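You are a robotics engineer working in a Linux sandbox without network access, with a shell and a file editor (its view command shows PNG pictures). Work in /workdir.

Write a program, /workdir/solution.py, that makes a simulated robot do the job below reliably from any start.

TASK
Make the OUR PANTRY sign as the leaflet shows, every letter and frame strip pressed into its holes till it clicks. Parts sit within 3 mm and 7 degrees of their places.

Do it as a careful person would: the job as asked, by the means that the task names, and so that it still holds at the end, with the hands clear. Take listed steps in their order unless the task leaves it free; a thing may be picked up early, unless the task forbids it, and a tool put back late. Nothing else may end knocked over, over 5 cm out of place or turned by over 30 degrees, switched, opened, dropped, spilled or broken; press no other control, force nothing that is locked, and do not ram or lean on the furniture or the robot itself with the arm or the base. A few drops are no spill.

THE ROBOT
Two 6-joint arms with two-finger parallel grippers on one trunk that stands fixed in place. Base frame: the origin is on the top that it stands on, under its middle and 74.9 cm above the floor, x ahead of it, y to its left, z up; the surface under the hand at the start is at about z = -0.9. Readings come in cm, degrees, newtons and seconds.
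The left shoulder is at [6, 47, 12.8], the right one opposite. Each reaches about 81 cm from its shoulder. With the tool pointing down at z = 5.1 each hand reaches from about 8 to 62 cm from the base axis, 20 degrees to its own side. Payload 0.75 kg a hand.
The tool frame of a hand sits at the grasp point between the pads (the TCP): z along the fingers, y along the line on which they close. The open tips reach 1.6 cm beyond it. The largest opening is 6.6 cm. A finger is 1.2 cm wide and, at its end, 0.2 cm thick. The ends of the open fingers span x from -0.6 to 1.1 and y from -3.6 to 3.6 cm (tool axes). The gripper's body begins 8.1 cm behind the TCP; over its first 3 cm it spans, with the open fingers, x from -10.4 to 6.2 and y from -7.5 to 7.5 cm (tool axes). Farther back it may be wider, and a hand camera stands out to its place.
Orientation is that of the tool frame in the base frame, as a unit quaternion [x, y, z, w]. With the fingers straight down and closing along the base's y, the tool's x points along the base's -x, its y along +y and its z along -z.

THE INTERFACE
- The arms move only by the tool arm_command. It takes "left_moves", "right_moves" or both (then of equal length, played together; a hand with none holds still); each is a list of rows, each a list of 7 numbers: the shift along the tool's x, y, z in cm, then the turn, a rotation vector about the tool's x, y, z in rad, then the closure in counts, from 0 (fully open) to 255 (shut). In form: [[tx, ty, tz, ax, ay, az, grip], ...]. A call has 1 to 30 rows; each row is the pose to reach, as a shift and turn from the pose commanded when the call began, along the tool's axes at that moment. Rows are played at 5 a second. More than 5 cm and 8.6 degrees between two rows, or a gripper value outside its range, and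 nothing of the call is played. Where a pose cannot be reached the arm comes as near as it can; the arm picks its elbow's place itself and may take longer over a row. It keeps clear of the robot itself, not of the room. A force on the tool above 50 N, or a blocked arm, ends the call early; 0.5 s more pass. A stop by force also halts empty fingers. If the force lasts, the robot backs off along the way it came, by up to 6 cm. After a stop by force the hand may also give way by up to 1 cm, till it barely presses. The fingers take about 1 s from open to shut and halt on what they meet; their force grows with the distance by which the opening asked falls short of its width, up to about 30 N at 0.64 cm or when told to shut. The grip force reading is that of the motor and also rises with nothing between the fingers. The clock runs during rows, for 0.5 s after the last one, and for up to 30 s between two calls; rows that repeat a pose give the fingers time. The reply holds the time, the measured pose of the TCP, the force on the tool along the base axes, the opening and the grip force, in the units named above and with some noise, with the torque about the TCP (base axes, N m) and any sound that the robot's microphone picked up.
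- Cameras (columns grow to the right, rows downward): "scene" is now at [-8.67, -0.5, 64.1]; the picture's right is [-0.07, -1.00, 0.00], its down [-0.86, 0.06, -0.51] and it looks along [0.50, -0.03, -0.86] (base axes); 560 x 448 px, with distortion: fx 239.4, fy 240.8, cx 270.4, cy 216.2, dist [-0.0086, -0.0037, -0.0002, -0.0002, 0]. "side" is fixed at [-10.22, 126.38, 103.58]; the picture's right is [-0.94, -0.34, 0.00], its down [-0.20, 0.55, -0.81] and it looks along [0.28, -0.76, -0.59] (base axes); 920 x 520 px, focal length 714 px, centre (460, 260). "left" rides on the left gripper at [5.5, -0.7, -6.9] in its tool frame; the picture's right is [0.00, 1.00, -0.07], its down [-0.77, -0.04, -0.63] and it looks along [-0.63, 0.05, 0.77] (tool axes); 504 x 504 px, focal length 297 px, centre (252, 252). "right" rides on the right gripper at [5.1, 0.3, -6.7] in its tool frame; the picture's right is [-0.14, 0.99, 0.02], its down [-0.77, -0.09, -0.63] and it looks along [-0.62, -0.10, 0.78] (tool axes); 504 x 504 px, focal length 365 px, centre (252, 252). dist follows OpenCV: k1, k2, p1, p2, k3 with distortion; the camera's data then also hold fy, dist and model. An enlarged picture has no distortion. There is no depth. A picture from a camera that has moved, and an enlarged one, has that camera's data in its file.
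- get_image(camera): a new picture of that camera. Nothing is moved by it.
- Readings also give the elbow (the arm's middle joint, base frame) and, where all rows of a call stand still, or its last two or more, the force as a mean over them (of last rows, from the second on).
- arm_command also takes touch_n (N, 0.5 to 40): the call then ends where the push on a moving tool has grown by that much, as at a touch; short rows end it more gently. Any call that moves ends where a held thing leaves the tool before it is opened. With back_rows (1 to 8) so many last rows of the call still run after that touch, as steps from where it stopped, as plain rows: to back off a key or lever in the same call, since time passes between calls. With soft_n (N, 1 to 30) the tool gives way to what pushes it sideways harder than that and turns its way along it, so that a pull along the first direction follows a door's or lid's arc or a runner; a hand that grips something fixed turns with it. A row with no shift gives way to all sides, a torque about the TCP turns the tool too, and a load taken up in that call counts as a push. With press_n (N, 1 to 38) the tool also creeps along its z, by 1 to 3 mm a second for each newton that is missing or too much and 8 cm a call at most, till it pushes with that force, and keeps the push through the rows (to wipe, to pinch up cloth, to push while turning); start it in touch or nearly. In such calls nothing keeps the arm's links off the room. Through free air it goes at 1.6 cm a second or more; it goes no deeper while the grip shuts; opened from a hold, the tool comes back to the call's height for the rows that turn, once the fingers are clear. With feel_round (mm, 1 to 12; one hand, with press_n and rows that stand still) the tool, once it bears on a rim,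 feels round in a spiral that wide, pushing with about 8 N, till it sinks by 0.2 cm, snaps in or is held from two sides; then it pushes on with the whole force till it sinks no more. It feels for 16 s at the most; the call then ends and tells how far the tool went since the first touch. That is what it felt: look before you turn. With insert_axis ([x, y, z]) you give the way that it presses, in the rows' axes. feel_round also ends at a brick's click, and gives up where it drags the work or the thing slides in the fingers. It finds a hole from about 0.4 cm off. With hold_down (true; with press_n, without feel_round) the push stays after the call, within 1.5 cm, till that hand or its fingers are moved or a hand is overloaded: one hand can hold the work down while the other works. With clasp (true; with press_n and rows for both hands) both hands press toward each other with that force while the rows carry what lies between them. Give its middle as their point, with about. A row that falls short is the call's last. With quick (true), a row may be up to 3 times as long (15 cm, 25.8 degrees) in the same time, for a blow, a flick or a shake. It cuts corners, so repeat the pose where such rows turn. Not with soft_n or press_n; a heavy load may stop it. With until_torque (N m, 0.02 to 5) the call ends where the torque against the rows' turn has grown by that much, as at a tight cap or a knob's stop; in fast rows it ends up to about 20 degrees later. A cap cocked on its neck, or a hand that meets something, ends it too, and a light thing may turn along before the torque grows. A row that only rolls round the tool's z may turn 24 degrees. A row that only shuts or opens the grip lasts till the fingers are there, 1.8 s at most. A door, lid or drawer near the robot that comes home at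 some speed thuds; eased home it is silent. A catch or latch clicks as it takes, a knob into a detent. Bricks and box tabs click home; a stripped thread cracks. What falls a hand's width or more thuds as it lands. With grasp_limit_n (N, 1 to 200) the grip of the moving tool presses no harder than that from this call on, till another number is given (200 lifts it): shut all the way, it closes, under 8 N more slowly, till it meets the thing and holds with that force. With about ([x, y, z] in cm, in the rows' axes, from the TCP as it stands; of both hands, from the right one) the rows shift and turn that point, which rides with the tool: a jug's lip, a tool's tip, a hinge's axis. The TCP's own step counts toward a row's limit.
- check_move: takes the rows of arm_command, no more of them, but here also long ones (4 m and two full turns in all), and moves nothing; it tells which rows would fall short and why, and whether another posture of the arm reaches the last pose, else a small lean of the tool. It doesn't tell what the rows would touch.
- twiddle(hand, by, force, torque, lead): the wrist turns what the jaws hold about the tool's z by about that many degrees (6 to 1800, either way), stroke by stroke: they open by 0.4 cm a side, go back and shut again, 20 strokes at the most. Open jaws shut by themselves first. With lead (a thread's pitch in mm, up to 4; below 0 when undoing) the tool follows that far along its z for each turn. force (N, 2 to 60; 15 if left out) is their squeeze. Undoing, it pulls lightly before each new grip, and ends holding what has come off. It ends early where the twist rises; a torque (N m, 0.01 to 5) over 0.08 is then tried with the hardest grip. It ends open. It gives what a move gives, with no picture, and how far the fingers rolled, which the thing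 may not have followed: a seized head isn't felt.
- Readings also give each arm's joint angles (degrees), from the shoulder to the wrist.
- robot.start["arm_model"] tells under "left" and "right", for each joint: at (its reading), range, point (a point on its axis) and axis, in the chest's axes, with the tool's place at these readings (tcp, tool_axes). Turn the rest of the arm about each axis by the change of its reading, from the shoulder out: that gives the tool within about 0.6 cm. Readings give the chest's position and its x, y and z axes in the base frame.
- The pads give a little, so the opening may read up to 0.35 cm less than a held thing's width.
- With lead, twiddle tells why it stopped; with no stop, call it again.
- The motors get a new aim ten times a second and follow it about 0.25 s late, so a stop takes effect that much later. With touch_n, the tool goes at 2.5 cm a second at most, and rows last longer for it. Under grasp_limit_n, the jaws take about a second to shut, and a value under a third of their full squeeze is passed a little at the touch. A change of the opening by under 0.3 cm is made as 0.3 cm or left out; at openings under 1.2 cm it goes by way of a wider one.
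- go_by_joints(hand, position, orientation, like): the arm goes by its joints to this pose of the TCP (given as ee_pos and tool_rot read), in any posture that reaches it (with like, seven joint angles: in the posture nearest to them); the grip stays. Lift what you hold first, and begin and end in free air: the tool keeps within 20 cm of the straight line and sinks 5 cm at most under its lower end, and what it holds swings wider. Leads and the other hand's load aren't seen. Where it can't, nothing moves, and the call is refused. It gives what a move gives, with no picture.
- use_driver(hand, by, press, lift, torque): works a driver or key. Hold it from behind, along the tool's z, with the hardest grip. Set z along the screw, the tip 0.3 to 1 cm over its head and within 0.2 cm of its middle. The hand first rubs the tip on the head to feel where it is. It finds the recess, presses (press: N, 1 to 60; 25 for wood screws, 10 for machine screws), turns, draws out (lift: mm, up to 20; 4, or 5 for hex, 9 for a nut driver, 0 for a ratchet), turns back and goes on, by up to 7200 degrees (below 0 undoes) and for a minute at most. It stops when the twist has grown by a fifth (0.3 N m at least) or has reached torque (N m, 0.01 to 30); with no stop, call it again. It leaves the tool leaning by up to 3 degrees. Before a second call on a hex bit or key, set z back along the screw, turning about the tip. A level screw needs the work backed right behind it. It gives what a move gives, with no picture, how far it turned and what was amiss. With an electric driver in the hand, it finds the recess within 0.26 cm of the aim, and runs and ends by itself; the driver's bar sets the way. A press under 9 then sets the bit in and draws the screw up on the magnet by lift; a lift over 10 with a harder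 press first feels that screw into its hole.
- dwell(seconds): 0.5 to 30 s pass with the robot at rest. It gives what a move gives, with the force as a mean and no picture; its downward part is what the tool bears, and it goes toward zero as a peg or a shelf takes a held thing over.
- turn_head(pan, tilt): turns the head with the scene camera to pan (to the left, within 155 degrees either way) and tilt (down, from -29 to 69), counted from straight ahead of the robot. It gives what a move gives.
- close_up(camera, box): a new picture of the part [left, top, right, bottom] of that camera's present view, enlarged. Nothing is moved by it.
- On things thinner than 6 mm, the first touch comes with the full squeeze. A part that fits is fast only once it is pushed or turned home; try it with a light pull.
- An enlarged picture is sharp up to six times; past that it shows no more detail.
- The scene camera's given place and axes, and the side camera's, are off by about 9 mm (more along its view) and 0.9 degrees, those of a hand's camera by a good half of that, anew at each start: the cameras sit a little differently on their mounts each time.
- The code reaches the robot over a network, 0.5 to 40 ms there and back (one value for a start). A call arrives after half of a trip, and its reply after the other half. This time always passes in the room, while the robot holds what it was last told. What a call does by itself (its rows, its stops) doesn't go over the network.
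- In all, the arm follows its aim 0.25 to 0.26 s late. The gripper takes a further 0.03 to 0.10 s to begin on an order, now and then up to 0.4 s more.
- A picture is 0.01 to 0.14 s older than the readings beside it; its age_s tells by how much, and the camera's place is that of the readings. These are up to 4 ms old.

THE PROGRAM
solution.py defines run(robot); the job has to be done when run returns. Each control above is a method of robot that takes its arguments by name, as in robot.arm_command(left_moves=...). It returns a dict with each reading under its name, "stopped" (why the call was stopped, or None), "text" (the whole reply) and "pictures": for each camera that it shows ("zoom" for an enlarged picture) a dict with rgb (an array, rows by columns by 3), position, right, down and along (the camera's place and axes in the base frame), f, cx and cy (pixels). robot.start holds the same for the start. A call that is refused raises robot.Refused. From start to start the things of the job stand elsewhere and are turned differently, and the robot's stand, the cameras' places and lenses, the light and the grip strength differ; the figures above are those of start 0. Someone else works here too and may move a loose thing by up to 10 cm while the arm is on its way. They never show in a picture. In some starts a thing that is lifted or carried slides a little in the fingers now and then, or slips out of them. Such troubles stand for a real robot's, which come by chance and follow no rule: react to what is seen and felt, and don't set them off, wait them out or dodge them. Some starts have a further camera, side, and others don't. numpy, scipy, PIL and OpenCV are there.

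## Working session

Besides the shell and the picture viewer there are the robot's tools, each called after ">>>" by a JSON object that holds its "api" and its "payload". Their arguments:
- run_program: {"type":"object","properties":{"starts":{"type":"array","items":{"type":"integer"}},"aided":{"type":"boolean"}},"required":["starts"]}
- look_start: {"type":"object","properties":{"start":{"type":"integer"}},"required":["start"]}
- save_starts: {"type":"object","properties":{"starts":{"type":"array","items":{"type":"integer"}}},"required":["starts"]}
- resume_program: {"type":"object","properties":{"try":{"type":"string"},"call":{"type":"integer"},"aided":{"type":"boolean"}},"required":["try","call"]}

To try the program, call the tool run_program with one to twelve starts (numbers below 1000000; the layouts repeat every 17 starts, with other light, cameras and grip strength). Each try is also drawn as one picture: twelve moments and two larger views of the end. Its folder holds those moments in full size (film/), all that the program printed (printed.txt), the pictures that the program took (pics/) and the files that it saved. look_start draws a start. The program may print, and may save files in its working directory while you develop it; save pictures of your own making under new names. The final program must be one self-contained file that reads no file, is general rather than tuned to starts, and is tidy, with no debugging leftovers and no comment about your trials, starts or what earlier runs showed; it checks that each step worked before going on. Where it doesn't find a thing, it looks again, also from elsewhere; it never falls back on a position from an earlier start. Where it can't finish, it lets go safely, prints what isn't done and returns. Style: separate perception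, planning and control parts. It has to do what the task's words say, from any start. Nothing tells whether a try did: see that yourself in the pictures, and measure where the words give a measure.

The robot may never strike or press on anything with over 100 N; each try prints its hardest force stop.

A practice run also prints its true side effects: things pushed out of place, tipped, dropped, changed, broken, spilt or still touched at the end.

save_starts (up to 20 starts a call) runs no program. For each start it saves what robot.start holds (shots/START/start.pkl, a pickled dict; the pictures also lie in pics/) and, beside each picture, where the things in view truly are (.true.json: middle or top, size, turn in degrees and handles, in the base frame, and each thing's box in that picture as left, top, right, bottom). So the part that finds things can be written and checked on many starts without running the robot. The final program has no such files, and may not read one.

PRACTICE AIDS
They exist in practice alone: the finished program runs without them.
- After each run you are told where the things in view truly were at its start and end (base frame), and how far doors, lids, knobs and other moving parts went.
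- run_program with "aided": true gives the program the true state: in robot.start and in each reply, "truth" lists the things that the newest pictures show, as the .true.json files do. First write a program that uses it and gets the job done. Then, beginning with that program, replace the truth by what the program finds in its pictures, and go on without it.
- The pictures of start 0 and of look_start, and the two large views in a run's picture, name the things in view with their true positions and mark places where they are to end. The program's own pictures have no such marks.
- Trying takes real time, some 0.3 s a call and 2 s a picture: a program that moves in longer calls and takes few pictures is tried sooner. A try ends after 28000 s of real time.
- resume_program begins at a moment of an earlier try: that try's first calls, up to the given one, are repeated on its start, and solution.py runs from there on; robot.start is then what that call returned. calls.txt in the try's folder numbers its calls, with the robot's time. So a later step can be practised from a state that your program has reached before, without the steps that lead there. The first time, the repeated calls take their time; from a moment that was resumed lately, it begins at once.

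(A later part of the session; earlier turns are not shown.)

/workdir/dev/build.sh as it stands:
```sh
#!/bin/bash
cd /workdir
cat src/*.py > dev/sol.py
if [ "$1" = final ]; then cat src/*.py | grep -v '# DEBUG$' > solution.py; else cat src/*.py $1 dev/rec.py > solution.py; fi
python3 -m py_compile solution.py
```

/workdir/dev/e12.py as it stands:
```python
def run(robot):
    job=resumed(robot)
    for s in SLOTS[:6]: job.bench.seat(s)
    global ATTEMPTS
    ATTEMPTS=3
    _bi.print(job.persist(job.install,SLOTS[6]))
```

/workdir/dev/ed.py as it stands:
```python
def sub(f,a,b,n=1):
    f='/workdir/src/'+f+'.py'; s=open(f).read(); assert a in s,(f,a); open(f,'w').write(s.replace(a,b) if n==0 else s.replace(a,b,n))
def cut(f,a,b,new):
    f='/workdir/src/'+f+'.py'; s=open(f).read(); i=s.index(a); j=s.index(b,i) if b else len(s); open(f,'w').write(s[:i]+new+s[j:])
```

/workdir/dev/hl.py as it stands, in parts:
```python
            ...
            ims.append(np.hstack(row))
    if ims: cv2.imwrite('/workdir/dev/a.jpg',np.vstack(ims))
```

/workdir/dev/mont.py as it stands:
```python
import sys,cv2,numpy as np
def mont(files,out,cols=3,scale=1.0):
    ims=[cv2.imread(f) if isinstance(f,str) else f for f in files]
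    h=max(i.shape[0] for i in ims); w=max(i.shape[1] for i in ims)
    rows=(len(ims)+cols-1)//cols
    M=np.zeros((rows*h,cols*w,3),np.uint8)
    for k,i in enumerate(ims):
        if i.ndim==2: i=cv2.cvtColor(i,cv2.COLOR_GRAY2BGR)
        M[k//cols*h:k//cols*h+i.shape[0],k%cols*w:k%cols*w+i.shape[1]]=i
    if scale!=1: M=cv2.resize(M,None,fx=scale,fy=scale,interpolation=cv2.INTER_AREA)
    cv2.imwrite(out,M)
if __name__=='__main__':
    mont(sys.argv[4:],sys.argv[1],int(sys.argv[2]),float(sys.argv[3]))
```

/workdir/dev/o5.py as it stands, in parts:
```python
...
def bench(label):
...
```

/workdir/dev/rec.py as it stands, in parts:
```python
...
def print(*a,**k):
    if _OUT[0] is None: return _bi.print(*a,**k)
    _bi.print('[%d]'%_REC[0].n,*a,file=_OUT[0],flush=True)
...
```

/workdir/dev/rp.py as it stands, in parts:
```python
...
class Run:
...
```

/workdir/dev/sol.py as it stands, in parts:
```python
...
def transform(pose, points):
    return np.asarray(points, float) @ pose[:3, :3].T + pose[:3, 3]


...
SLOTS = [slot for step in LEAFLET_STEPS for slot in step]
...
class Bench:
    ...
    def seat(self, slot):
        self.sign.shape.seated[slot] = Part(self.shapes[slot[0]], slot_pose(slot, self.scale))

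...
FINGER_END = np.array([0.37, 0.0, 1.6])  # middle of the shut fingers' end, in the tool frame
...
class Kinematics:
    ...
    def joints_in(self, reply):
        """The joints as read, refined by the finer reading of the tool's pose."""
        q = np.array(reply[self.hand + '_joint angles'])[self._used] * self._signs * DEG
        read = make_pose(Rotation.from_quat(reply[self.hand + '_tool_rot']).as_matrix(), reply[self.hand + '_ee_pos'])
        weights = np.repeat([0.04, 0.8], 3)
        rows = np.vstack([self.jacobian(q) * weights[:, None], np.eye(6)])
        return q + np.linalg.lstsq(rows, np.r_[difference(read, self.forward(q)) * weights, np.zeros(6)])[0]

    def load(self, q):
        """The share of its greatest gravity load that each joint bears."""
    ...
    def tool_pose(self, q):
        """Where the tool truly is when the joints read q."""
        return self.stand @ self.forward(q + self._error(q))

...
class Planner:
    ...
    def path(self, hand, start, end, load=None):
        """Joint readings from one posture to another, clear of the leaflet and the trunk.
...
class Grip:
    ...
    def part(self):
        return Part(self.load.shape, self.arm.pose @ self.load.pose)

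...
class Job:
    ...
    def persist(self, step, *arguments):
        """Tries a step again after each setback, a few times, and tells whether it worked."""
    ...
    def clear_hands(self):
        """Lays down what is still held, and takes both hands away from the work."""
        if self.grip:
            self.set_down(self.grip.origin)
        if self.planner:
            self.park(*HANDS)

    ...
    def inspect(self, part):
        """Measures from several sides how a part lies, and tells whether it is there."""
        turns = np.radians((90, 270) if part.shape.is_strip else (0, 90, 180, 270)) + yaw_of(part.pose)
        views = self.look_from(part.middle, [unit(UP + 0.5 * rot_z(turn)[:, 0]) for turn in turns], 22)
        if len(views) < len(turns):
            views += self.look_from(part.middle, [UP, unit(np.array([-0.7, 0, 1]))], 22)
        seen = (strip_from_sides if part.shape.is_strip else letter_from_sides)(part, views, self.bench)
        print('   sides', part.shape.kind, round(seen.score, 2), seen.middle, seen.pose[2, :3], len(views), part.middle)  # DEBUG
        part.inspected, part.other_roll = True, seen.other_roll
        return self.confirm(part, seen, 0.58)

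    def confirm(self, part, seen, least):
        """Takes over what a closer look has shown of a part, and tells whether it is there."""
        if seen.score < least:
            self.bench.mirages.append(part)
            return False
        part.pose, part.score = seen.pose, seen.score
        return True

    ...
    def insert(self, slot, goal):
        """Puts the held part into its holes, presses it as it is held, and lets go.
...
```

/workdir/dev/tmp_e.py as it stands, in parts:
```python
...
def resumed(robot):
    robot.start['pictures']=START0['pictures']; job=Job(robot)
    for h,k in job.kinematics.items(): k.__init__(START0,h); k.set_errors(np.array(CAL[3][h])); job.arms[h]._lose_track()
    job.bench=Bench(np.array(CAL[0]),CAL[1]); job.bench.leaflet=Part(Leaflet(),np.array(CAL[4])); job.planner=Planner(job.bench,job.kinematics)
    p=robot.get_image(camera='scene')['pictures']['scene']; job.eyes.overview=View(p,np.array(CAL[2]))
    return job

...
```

```bash
cd /workdir && python3 - <<'EOF'
import sys; sys.path.insert(0,'/workdir/dev')
from ed import *
sub('60_job','return self.confirm(part, seen, 0.58)','return self.confirm(part, seen, 0.58 if part.shape.is_strip else 0.52)')
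EOF
cat > dev/e11.py <<'EOF'
def run(robot):
    job=resumed(robot)
    for s in SLOTS[:10]: job.bench.seat(s)
    job.unclicked[SLOTS[9]]=0
    _bi.print(job.persist(job.install,SLOTS[9]))
    job.clear_hands()
EOF
cat dev/cal113.py dev/e11.py > dev/tmp_e.py && dev/build.sh dev/tmp_e.py
```

```text
(no output)
```

>>> {"api": "resume_program", "payload": {"try": "021_start113", "call": 370}}

```text
start 113: the program ran to its end; ended at 771 s after 75 calls; force stops 0; side effects: none; picture: runs/026_start113/film.png
truly, at the start (base frame, cm): sign board middle [29.2, -6.6, 0.3], turned -30.0 degrees; o-shaped letter middle [33.7, 23.1, 1.3], turned 95.0 degrees; u-shaped letter middle [26.0, 27.7, 1.3], turned -85.0 degrees; r-shaped letter middle [40.9, 23.6, 1.3], turned -86.0 degrees; p-shaped letter middle [33.2, 28.3, 1.3], turned -86.0 degrees; a-shaped letter middle [26.8, 17.3, 1.3], turned -85.0 degrees; n-shaped letter middle [40.5, 28.9, 1.3], turned 94.0 degrees; t-shaped letter middle [34.1, 17.9, 1.3], turned -84.0 degrees; r-shaped letter middle [26.4, 22.5, 1.3], turned -86.0 degrees; y-shaped letter middle [41.3, 18.5, 1.3], turned -85.0 degrees; long frame strip middle [38.4, -32.8, 1.5], turned -179.0 degrees; long frame strip middle [38.6, -40.6, 1.5], turned -179.0 degrees; short frame strip middle [39.0, -25.9, 0.5], turned -82.0 degrees; short frame strip middle [38.7, -44.5, 1.5], turned 91.0 degrees; letter board middle [33.6, 23.1, 0.4], turned -85.0 degrees; pantry sign leaflet middle [60.1, -5.5, 13.0], turned -86.0 degrees
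truly, at the end (base frame, cm): sign board middle [29.0, -6.3, 0.3], turned -29.0 degrees; o-shaped letter middle [26.7, -1.1, 1.2], turned 151.0 degrees; u-shaped letter middle [30.6, -3.3, 1.2], turned -29.0 degrees; r-shaped letter middle [33.0, -12.5, 1.2], turned -29.0 degrees; p-shaped letter middle [17.8, -3.9, 1.2], turned -30.0 degrees; a-shaped letter middle [21.6, -6.0, 1.2], turned -29.0 degrees; n-shaped letter middle [25.4, -8.2, 1.2], turned 151.0 degrees; t-shaped letter middle [29.2, -10.3, 1.2], turned -30.0 degrees; r-shaped letter middle [34.5, -5.5, 1.2], turned -29.0 degrees; y-shaped letter middle [36.8, -14.6, 1.2], turned -29.0 degrees; long frame strip middle [38.4, -32.8, 1.5], turned -179.0 degrees; long frame strip middle [33.2, 1.2, 1.4], turned 151.0 degrees; short frame strip middle [39.0, -25.9, 0.5], turned -82.0 degrees; short frame strip middle [38.7, -44.5, 1.5], turned 91.0 degrees; frame board middle [38.6, -38.6, 0.4], turned -89.0 degrees; striped tea towel middle [11.3, -85.6, 2.2], its own corners [[22.4, -92.5, 1.4], [11.2, -80.1, 0.4], [15.1, -79.6, 1.5], [3.1, -96.8, 0.4]], 29% lying open
True
```

>>> {"api": "resume_program", "payload": {"try": "021_start113", "call": 421}}

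```text
start 113: the program ran to its end; ended at 760 s after 49 calls; force stops 0; side effects: none; picture: runs/027_start113/film.png
truly, at the start (base frame, cm): sign board middle [29.2, -6.6, 0.3], turned -30.0 degrees; o-shaped letter middle [33.7, 23.1, 1.3], turned 95.0 degrees; u-shaped letter middle [26.0, 27.7, 1.3], turned -85.0 degrees; r-shaped letter middle [40.9, 23.6, 1.3], turned -86.0 degrees; p-shaped letter middle [33.2, 28.3, 1.3], turned -86.0 degrees; a-shaped letter middle [26.8, 17.3, 1.3], turned -85.0 degrees; n-shaped letter middle [40.5, 28.9, 1.3], turned 94.0 degrees; t-shaped letter middle [34.1, 17.9, 1.3], turned -84.0 degrees; r-shaped letter middle [26.4, 22.5, 1.3], turned -86.0 degrees; y-shaped letter middle [41.3, 18.5, 1.3], turned -85.0 degrees; long frame strip middle [38.4, -32.8, 1.5], turned -179.0 degrees; long frame strip middle [38.6, -40.6, 1.5], turned -179.0 degrees; short frame strip middle [39.0, -25.9, 0.5], turned -82.0 degrees; short frame strip middle [38.7, -44.5, 1.5], turned 91.0 degrees; letter board middle [33.6, 23.1, 0.4], turned -85.0 degrees; pantry sign leaflet middle [60.1, -5.5, 13.0], turned -86.0 degrees
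truly, at the end (base frame, cm): sign board middle [28.9, -6.3, 0.3], turned -29.0 degrees; o-shaped letter middle [26.7, -1.1, 1.2], turned 151.0 degrees; u-shaped letter middle [30.6, -3.3, 1.2], turned -29.0 degrees; r-shaped letter middle [33.0, -12.5, 1.2], turned -29.0 degrees; p-shaped letter middle [17.7, -3.9, 1.2], turned -30.0 degrees; a-shaped letter middle [21.5, -6.0, 1.2], turned -29.0 degrees; n-shaped letter middle [25.4, -8.2, 1.2], turned 151.0 degrees; t-shaped letter middle [29.2, -10.3, 1.2], turned -29.0 degrees; r-shaped letter middle [34.5, -5.5, 1.2], turned -29.0 degrees; y-shaped letter middle [36.8, -14.6, 1.2], turned -29.0 degrees; long frame strip middle [38.4, -32.8, 1.5], turned -179.0 degrees; long frame strip middle [33.1, 1.2, 1.4], turned 151.0 degrees; short frame strip middle [39.0, -25.9, 0.5], turned -82.0 degrees; short frame strip middle [38.7, -44.5, 1.5], turned 91.0 degrees; frame board middle [38.6, -38.6, 0.4], turned -89.0 degrees; striped tea towel middle [11.3, -85.6, 2.2], its own corners [[22.4, -92.5, 1.4], [11.2, -80.1, 0.4], [15.1, -79.6, 1.5], [3.1, -96.8, 0.4]], 29% lying open
True
```

```bash
cd /workdir && for r in 026 027; do grep -vE "home|press " runs/${r}_start113/log.txt | sed -e 's/  */ /g' | cut -c1-150; echo; done
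```

```text
[1] ===== ('long strip', 0, 9.2, 0) 573.5
[5] sign 0.8690386071158214 [-0.25 0.28 -0. 0. 0. 0. ]
[8] seated left 0.0 0.0 0.93 [ 0.25 0.29 -0.01 -0.35 -0.13 -1.68]
[8] Setback: the long strip is not in its holes
[9] ===== ('long strip', 0, 9.2, 0) 588.7
[11] sign 0.8847962382445141 [ 0.01 0. -0. -0. 0. 0. ]
[13] stock s[ 38.7 -44.7]0.92 s[ 37.6 -25. ]0.99 l[ 38.2 -32.9]1.00 l[33.4 1.4]1.00
[18] pegs [[1.0, 1.0, 0.25], [0.09, 0.68, 0.0], [-1.0, 1.0, 0.04], [-0.09, 0.67, 0.06]]
[18] sides long strip 1.0 [33.29 1.38 2.16] [0.03 0.02 1. ] 2 [33.36 1.39 2. ]
[23] pegs [[1.0, 1.0, 0.25], [0.13, 0.76, 0.03], [-1.0, 1.0, 0.04], [-0.13, 0.76, 0.02]]
[23] sides long strip 1.0 [ 38.26 -32.89 1.89] [-0. -0. 1.] 2 [ 38.25 -32.88 1.81]
[23] route insert left 0.1 1.4916049403267992 [ 0. 0. -1.]
[26] hover 0.8 [ 0.54 -0.3 0.01 -0.02 -0.04 0.03] False
[26] route insert left 0.1 1.4916049403267992 [ 0. 0. -1.]
[28] hover 0.77 [ 0.18 -0.12 0.01 -0.01 -0.02 0. ] False
[33] Setback: the fingers met something on their way to the long strip
[35] ===== ('long strip', 0, 9.2, 0) 677.5
[37] sign 0.8840125391849529 [ 0. -0. -0. -0. 0. 0.]
[39] stock s[ 38.7 -44.7]0.92 s[ 37.6 -25. ]0.99 l[33.3 1.4]1.00 l[ 38.3 -32.9]1.00
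[43] pegs [[1.0, 1.0, 0.25], [0.13, 0.77, 0.03], [-1.0, 1.0, 0.04], [-0.13, 0.77, 0.01]]
[43] sides long strip 1.0 [ 38.26 -32.88 1.89] [-0. -0. 1.] 2 [ 38.26 -32.89 1.79]
[49] pegs [[1.0, 1.0, 0.25], [0.09, 0.68, 0.0], [-1.0, 1.0, 0.04], [-0.09, 0.68, 0.08]]
[49] sides long strip 1.0 [33.29 1.38 2.15] [0.03 0.02 1. ] 2 [33.34 1.39 2.03]
[49] route insert left 0.4 1.4916049403267992 [-0.26 0. -0.97]
[51] hover 0.92 [ 0.2 -0.1 0.01 -0.06 -0.01 -0.03] False
[57] grasp [-0.01 0.06 0.04] [-0.02 0.1 -0.07] 0.6 -0.11160494032679935 [-0.96 1.87 1.72]
[61] sign 0.92 [ 0. -0.01 -0. -0. 0. -0.04] 0.96 [0.07 0.06 0.05 0.03 0.03 0.13]
[61] load 0.96 [ 0.14 -0.01 0.02 0.05 -0.17 -0.06]
[66] down 0.7 [0.09 0.02 0.65 0.08 0.01 0.72] [-0.6 -1.2 1.6]
[67] down 0.45 [ 0.06 -0.02 0.45 0.07 -0.01 0.33] [ 3.8 -7.4 0.2]
[68] down 0.2 [ 0.06 -0.03 0.39 0.07 -0. 0.29] [-2.9 5.8 -1.2]
[69] down -0.1 [ 0.04 -0.05 0.11 0.05 -0.03 -0. ] [ 1.5 -1.7 2.6]
[70] !! ['heard: snap'] None

[1] ===== ('long strip', 0, 9.2, 0) 649.6
[2] sign 0.8644965934897805 [-0.25 0.28 -0. -0. 0. 0. ]
[5] seated left 0.0 0.0 0.93 [ 0.25 0.31 -0.01 -0.42 -0.02 -1.73]
[5] Setback: the long strip is not in its holes
[6] ===== ('long strip', 0, 9.2, 0) 658.0
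[8] sign 0.8855799373040752 [ 0.01 0. -0. -0. 0. 0. ]
[10] stock s[ 38.8 -44.9]0.92 s[ 37.6 -25. ]0.99 l[ 38.3 -32.9]1.00 l[33.4 1.4]1.00
[15] pegs [[1.0, 1.0, 0.25], [0.11, 0.72, 0.0], [-1.0, 1.0, 0.04], [-0.11, 0.72, 0.06]]
[15] sides long strip 1.0 [33.3 1.39 2.15] [0.03 0.02 1. ] 2 [33.35 1.39 2.04]
[21] pegs [[1.0, 1.0, 0.25], [0.12, 0.75, 0.03], [-1.0, 1.0, 0.04], [-0.12, 0.75, 0.02]]
[21] sides long strip 1.0 [ 38.26 -32.88 1.89] [-0. -0. 1.] 2 [ 38.26 -32.89 1.8 ]
[21] route insert left 0.1 1.4916049403267992 [ 0. 0. -1.]
[24] hover 0.77 [ 0.56 -0.32 0.01 -0.02 -0.04 0.02] False
[24] route insert left 0.1 1.4916049403267992 [ 0. 0. -1.]
[26] hover 0.77 [ 0.16 -0.11 0.01 -0.01 -0.02 0. ] False
[33] grasp [ 0.08 -0.02 -0.02] [ 0.09 -0.03 -0.04] 0.6 -0.11160494032679935 [-4.49 7.46 0.09]
[37] sign 0.91 [-0.07 0.06 -0. 0. 0.01 0.25] 0.92 [0.07 0.06 0.05 0.07 0.05 0.14]
[37] load 0.98 [ 0.7 -0. 0. 0. 0.14 0.04]
[40] down 0.7 [ 0.01 0.04 0.65 -0.01 -0.01 0.64] [-0.1 0.1 1.8]
[41] down 0.45 [-0.01 0.01 0.64 -0.04 -0.05 0.64] [-0.4 1.6 -0.5]
[42] down 0.2 [ 0.04 -0.08 0.22 0.06 -0.04 0.11] [ 1.3 -0.9 1.4]
[43] down -0.1 [ 0.03 -0.12 0.08 0.05 -0.08 -0.03] [-1.6 2.3 4. ]
[44] !! ['heard: snap'] None
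```

```bash
cd /workdir && grep -E "^\[(29|3[0-5])\]" runs/026_start113/log.txt; cat > /tmp/t.py <<'EOF'
import sys; sys.path.insert(0,'/workdir/dev')
from rp import *
R=Run('22_113'); L=load('26_113'); k=R.kin['left']
for i in range(27,36):
    r=L[i][2]
    if 'left_ee_pos' in r: print(i,L[i][0],len(L[i][1].get('left_moves',[])),transform(k.tool_pose(k.joints_in(r)),FINGER_END),r['left_force'],r['left_finger_gap'],np.degrees(k.joints_in(r)))
EOF
python3 /tmp/t.py; ls runs/026_start113/pics | grep png | tail -22 | tr '\n' ' '
```

```text
[30]    home 0.25 [0.04 0.23 0.05 0.03 0.24 0.06]
[33] Setback: the fingers met something on their way to the long strip
[35] ===== ('long strip', 0, 9.2, 0) 677.5
27 arm_command 2 [33.846  1.032  6.228] [-4.5, 7.7, -1.3] 6.57 [-58.857  41.988  54.686   0.801  83.057 -24.725]
29 arm_command 6 [34.099  1.146  4.023] [-0.8, 0.0, 1.9] 2.67 [-58.52   43.293  56.559   0.677  80.266 -24.418]
30 arm_command 3 [34.086  1.194  3.469] [-3.8, 7.6, -0.5] 2.67 [-58.515  43.909  56.506   0.702  80.198 -24.48 ]
31 arm_command 5 [34.083  0.909  2.927] [0.0, 0.2, 2.8] 2.67 [-58.697  44.03   57.315   0.738  78.485 -24.518]
32 arm_command 3 [34.102  0.869  2.596] [1.2, -0.7, 2.3] 2.67 [-58.695  44.173  57.694   0.712  77.818 -24.401]
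33 arm_command 5 [34.002  1.021  4.136] [0.6, -1.4, -2.8] 2.67 [-58.685  44.077  54.91    0.698  81.812 -24.423]
34 arm_command 2 [34.005  1.02   4.189] [1.8, -3.1, -3.1] 3.36 [-58.683  44.015  54.92    0.699  81.818 -24.421]
35 arm_command 5 [34.034  0.997  5.623] [1.1, -2.3, -2.9] 3.36 [-58.67   43.577  52.967   0.705  84.192 -24.405]
414_scene.png 418_zoom.png 421_left.png 424_zoom.png 425_zoom.png 426_zoom.png 429_left.png 432_left.png 435_right.png 437_right.png 440_left.png 443_left.png 452_zoom.png 453_zoom.png 454_zoom.png 457_right.png 459_right.png 462_left.png 465_left.png 467_left.png 476_left.png 477_zoom.png 
```

```bash
cd /workdir && cat dev/cal119.py dev/e12.py > dev/tmp_e.py && dev/build.sh dev/tmp_e.py
```

```text
(no output)
```

>>> {"api": "resume_program", "payload": {"try": "021_start119", "call": 425}}

```text
start 119: the program ran to its end; ended at 1279 s after 91 calls; force stops 0; side effects: none; picture: runs/028_start119/film.png
truly, at the start (base frame, cm): sign board middle [36.4, -2.7, -0.3], turned 178.0 degrees; o-shaped letter middle [38.0, 27.7, 0.7], turned 95.0 degrees; u-shaped letter middle [30.1, 32.4, 0.7], turned -85.0 degrees; r-shaped letter middle [45.4, 28.3, 0.7], turned -85.0 degrees; p-shaped letter middle [37.5, 33.1, 0.7], turned -84.0 degrees; a-shaped letter middle [31.0, 21.7, 0.7], turned -85.0 degrees; n-shaped letter middle [44.9, 33.7, 0.7], turned 95.0 degrees; t-shaped letter middle [38.0, 20.2, 0.7], turned -4.0 degrees; r-shaped letter middle [30.5, 27.1, 0.7], turned -85.0 degrees; y-shaped letter middle [45.9, 23.0, 0.7], turned -85.0 degrees; long frame strip middle [34.8, -28.8, 0.9], turned 179.0 degrees; long frame strip middle [34.7, -36.8, 0.9], turned 179.0 degrees; short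 frame strip middle [34.7, -32.8, 0.9], turned 89.0 degrees; short frame strip middle [34.6, -40.8, 0.9], turned -90.0 degrees; letter board middle [38.0, 27.7, -0.2], turned -85.0 degrees; pantry sign leaflet middle [65.6, -1.1, 12.4], turned -93.0 degrees
truly, at the end (base frame, cm): sign board middle [36.5, -2.7, -0.3], turned 177.0 degrees; o-shaped letter middle [40.9, -6.4, 0.7], turned -3.0 degrees; u-shaped letter middle [36.3, -6.2, 0.7], turned 176.0 degrees; r-shaped letter middle [31.7, -5.9, 0.7], turned 176.0 degrees; p-shaped letter middle [47.9, 0.2, 0.7], turned 177.0 degrees; a-shaped letter middle [43.4, 0.4, 0.7], turned 178.0 degrees; n-shaped letter middle [39.0, 0.7, 0.7], turned 177.0 degrees; t-shaped letter middle [37.9, 20.3, 0.7], turned -3.0 degrees; r-shaped letter middle [30.0, 1.2, 0.7], turned 178.0 degrees; y-shaped letter middle [45.7, 23.2, 0.7], turned -85.0 degrees; long frame strip middle [34.8, -28.8, 0.9], turned 179.0 degrees; long frame strip middle [34.7, -36.8, 0.9], turned 179.0 degrees; short frame strip middle [34.7, -32.8, 0.9], turned 89.0 degrees; short frame strip middle [34.6, -40.8, 0.9], turned -90.0 degrees; letter board middle [37.8, 27.8, -0.2], turned -84.0 degrees; frame board middle [34.7, -34.8, -0.2], turned -91.0 degrees
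True
```

```bash
cd /workdir && grep -vE "home|press " runs/028_start119/log.txt | sed -e 's/  */ /g' | cut -c1-150
```

```text
[1] ===== ('R', 7.075, -3.675, 0) 972.4
[2] sign 0.8311817279046674 [ 0.01 0.02 -0. -0. 0. -0.01]
[21] sides R 0.28 [45.62 -0.25 2.68] [ 0.08 -0.73 0.68] 5 [48.62 0.06 0.91]
[35] sides R 0.95 [43.95 0.47 2.33] [ 0. -0.01 1. ] 5 [44.16 0.52 0.91]
[35] stock R[44. 0.5]0.95 T[38. 20.3]0.93 Y[45.9 23.3]0.97 s[ 35.5 -32.8]1.00 s[ 35.6 -41. ]1.00 l[ 35.5 -28.9]1.00 l[ 35.5 -36.9]1.00
[35] route insert right 0.4 3.680642284066299 [ 0. -0.26 -0.97]
[38] hover 0.86 [ 0.05 0.01 0.01 0.02 -0.02 0.04] False
[43] Setback: the fingers met something on their way to the R
[45] ===== ('R', 7.075, -3.675, 0) 1145.7
[47] sign 0.8321747765640516 [ 0. 0. -0. -0. 0. 0.]
[49] stock R[44. 0.5]0.00 T[38. 20.3]0.93 Y[45.9 23.3]0.97 s[ 35.5 -32.9]1.00 s[ 35.6 -41.1]1.00 l[ 35.5 -28.9]1.00 l[ 35.5 -36.9]1.00
[63] sides R 0.94 [43.95 0.46 2.32] [-0. -0. 1.] 5 [44. 0.47 2.33]
[63] route insert right 0.8 3.680642284066299 [ 0. -0.26 -0.97]
[66] hover 0.95 [ 0.03 -0.03 0.01 -0.01 0.01 0. ] False
[73] grasp [0.04 0.02 0.06] [-0.06 0.07 0.07] 0.6 -0.18064228406629912 [-2.97 -3.36 1.02]
[77] sign 0.96 [ 0.01 0. -0. 0. -0. 0.01] 0.84 [ 0.04 -0.01 0.01 -0.03 -0.03 -0.02]
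[77] load 0.98 [ 0.01 -0.35 -0.08 4.76 -0.18 -1.31]
[82] down 0.7 [0.1 0.19 0.86 0.09 0.18 0.87] [-0.5 1.3 2.2]
[83] down 0.45 [0.05 0.17 0.75 0.02 0.15 0.77] [0.8 1.8 9.1]
[84] down 0.2 [0.06 0.18 0.75 0.03 0.15 0.76] [-1.9 -5.1 12.8]
[85] feel 0.25 [0.03 0.05 0.4 0.14 0.14 0.4 ] [-0.9 -2.6 -3.6]
[86] down -0.1 [0.12 0.15 0.12 0.14 0.17 0.14] [-3.5 -4.6 2. ]
[87] !! ['heard: snap'] None
```

```bash
cd /workdir && cp -r src dev/src_v8 && dev/build.sh final && python3 dev/lint.py; wc -l solution.py src/*; cat dev/build.sh
```

```text
edges_from unused local {'up'}
[] 2405 2 False
  2404 solution.py
   121 src/00_geometry.py
    48 src/10_kitdata.py
   338 src/11_kit.py
   162 src/20_robot.py
   220 src/30_views.py
   429 src/31_parts.py
   369 src/40_planning.py
   256 src/50_control.py
   483 src/60_job.py
  4830 total
#!/bin/bash
cd /workdir
cat src/*.py > dev/sol.py
if [ "$1" = final ]; then cat src/*.py | grep -v '# DEBUG$' > solution.py; else cat src/*.py $1 dev/rec.py > solution.py; fi
python3 -m py_compile solution.py
```

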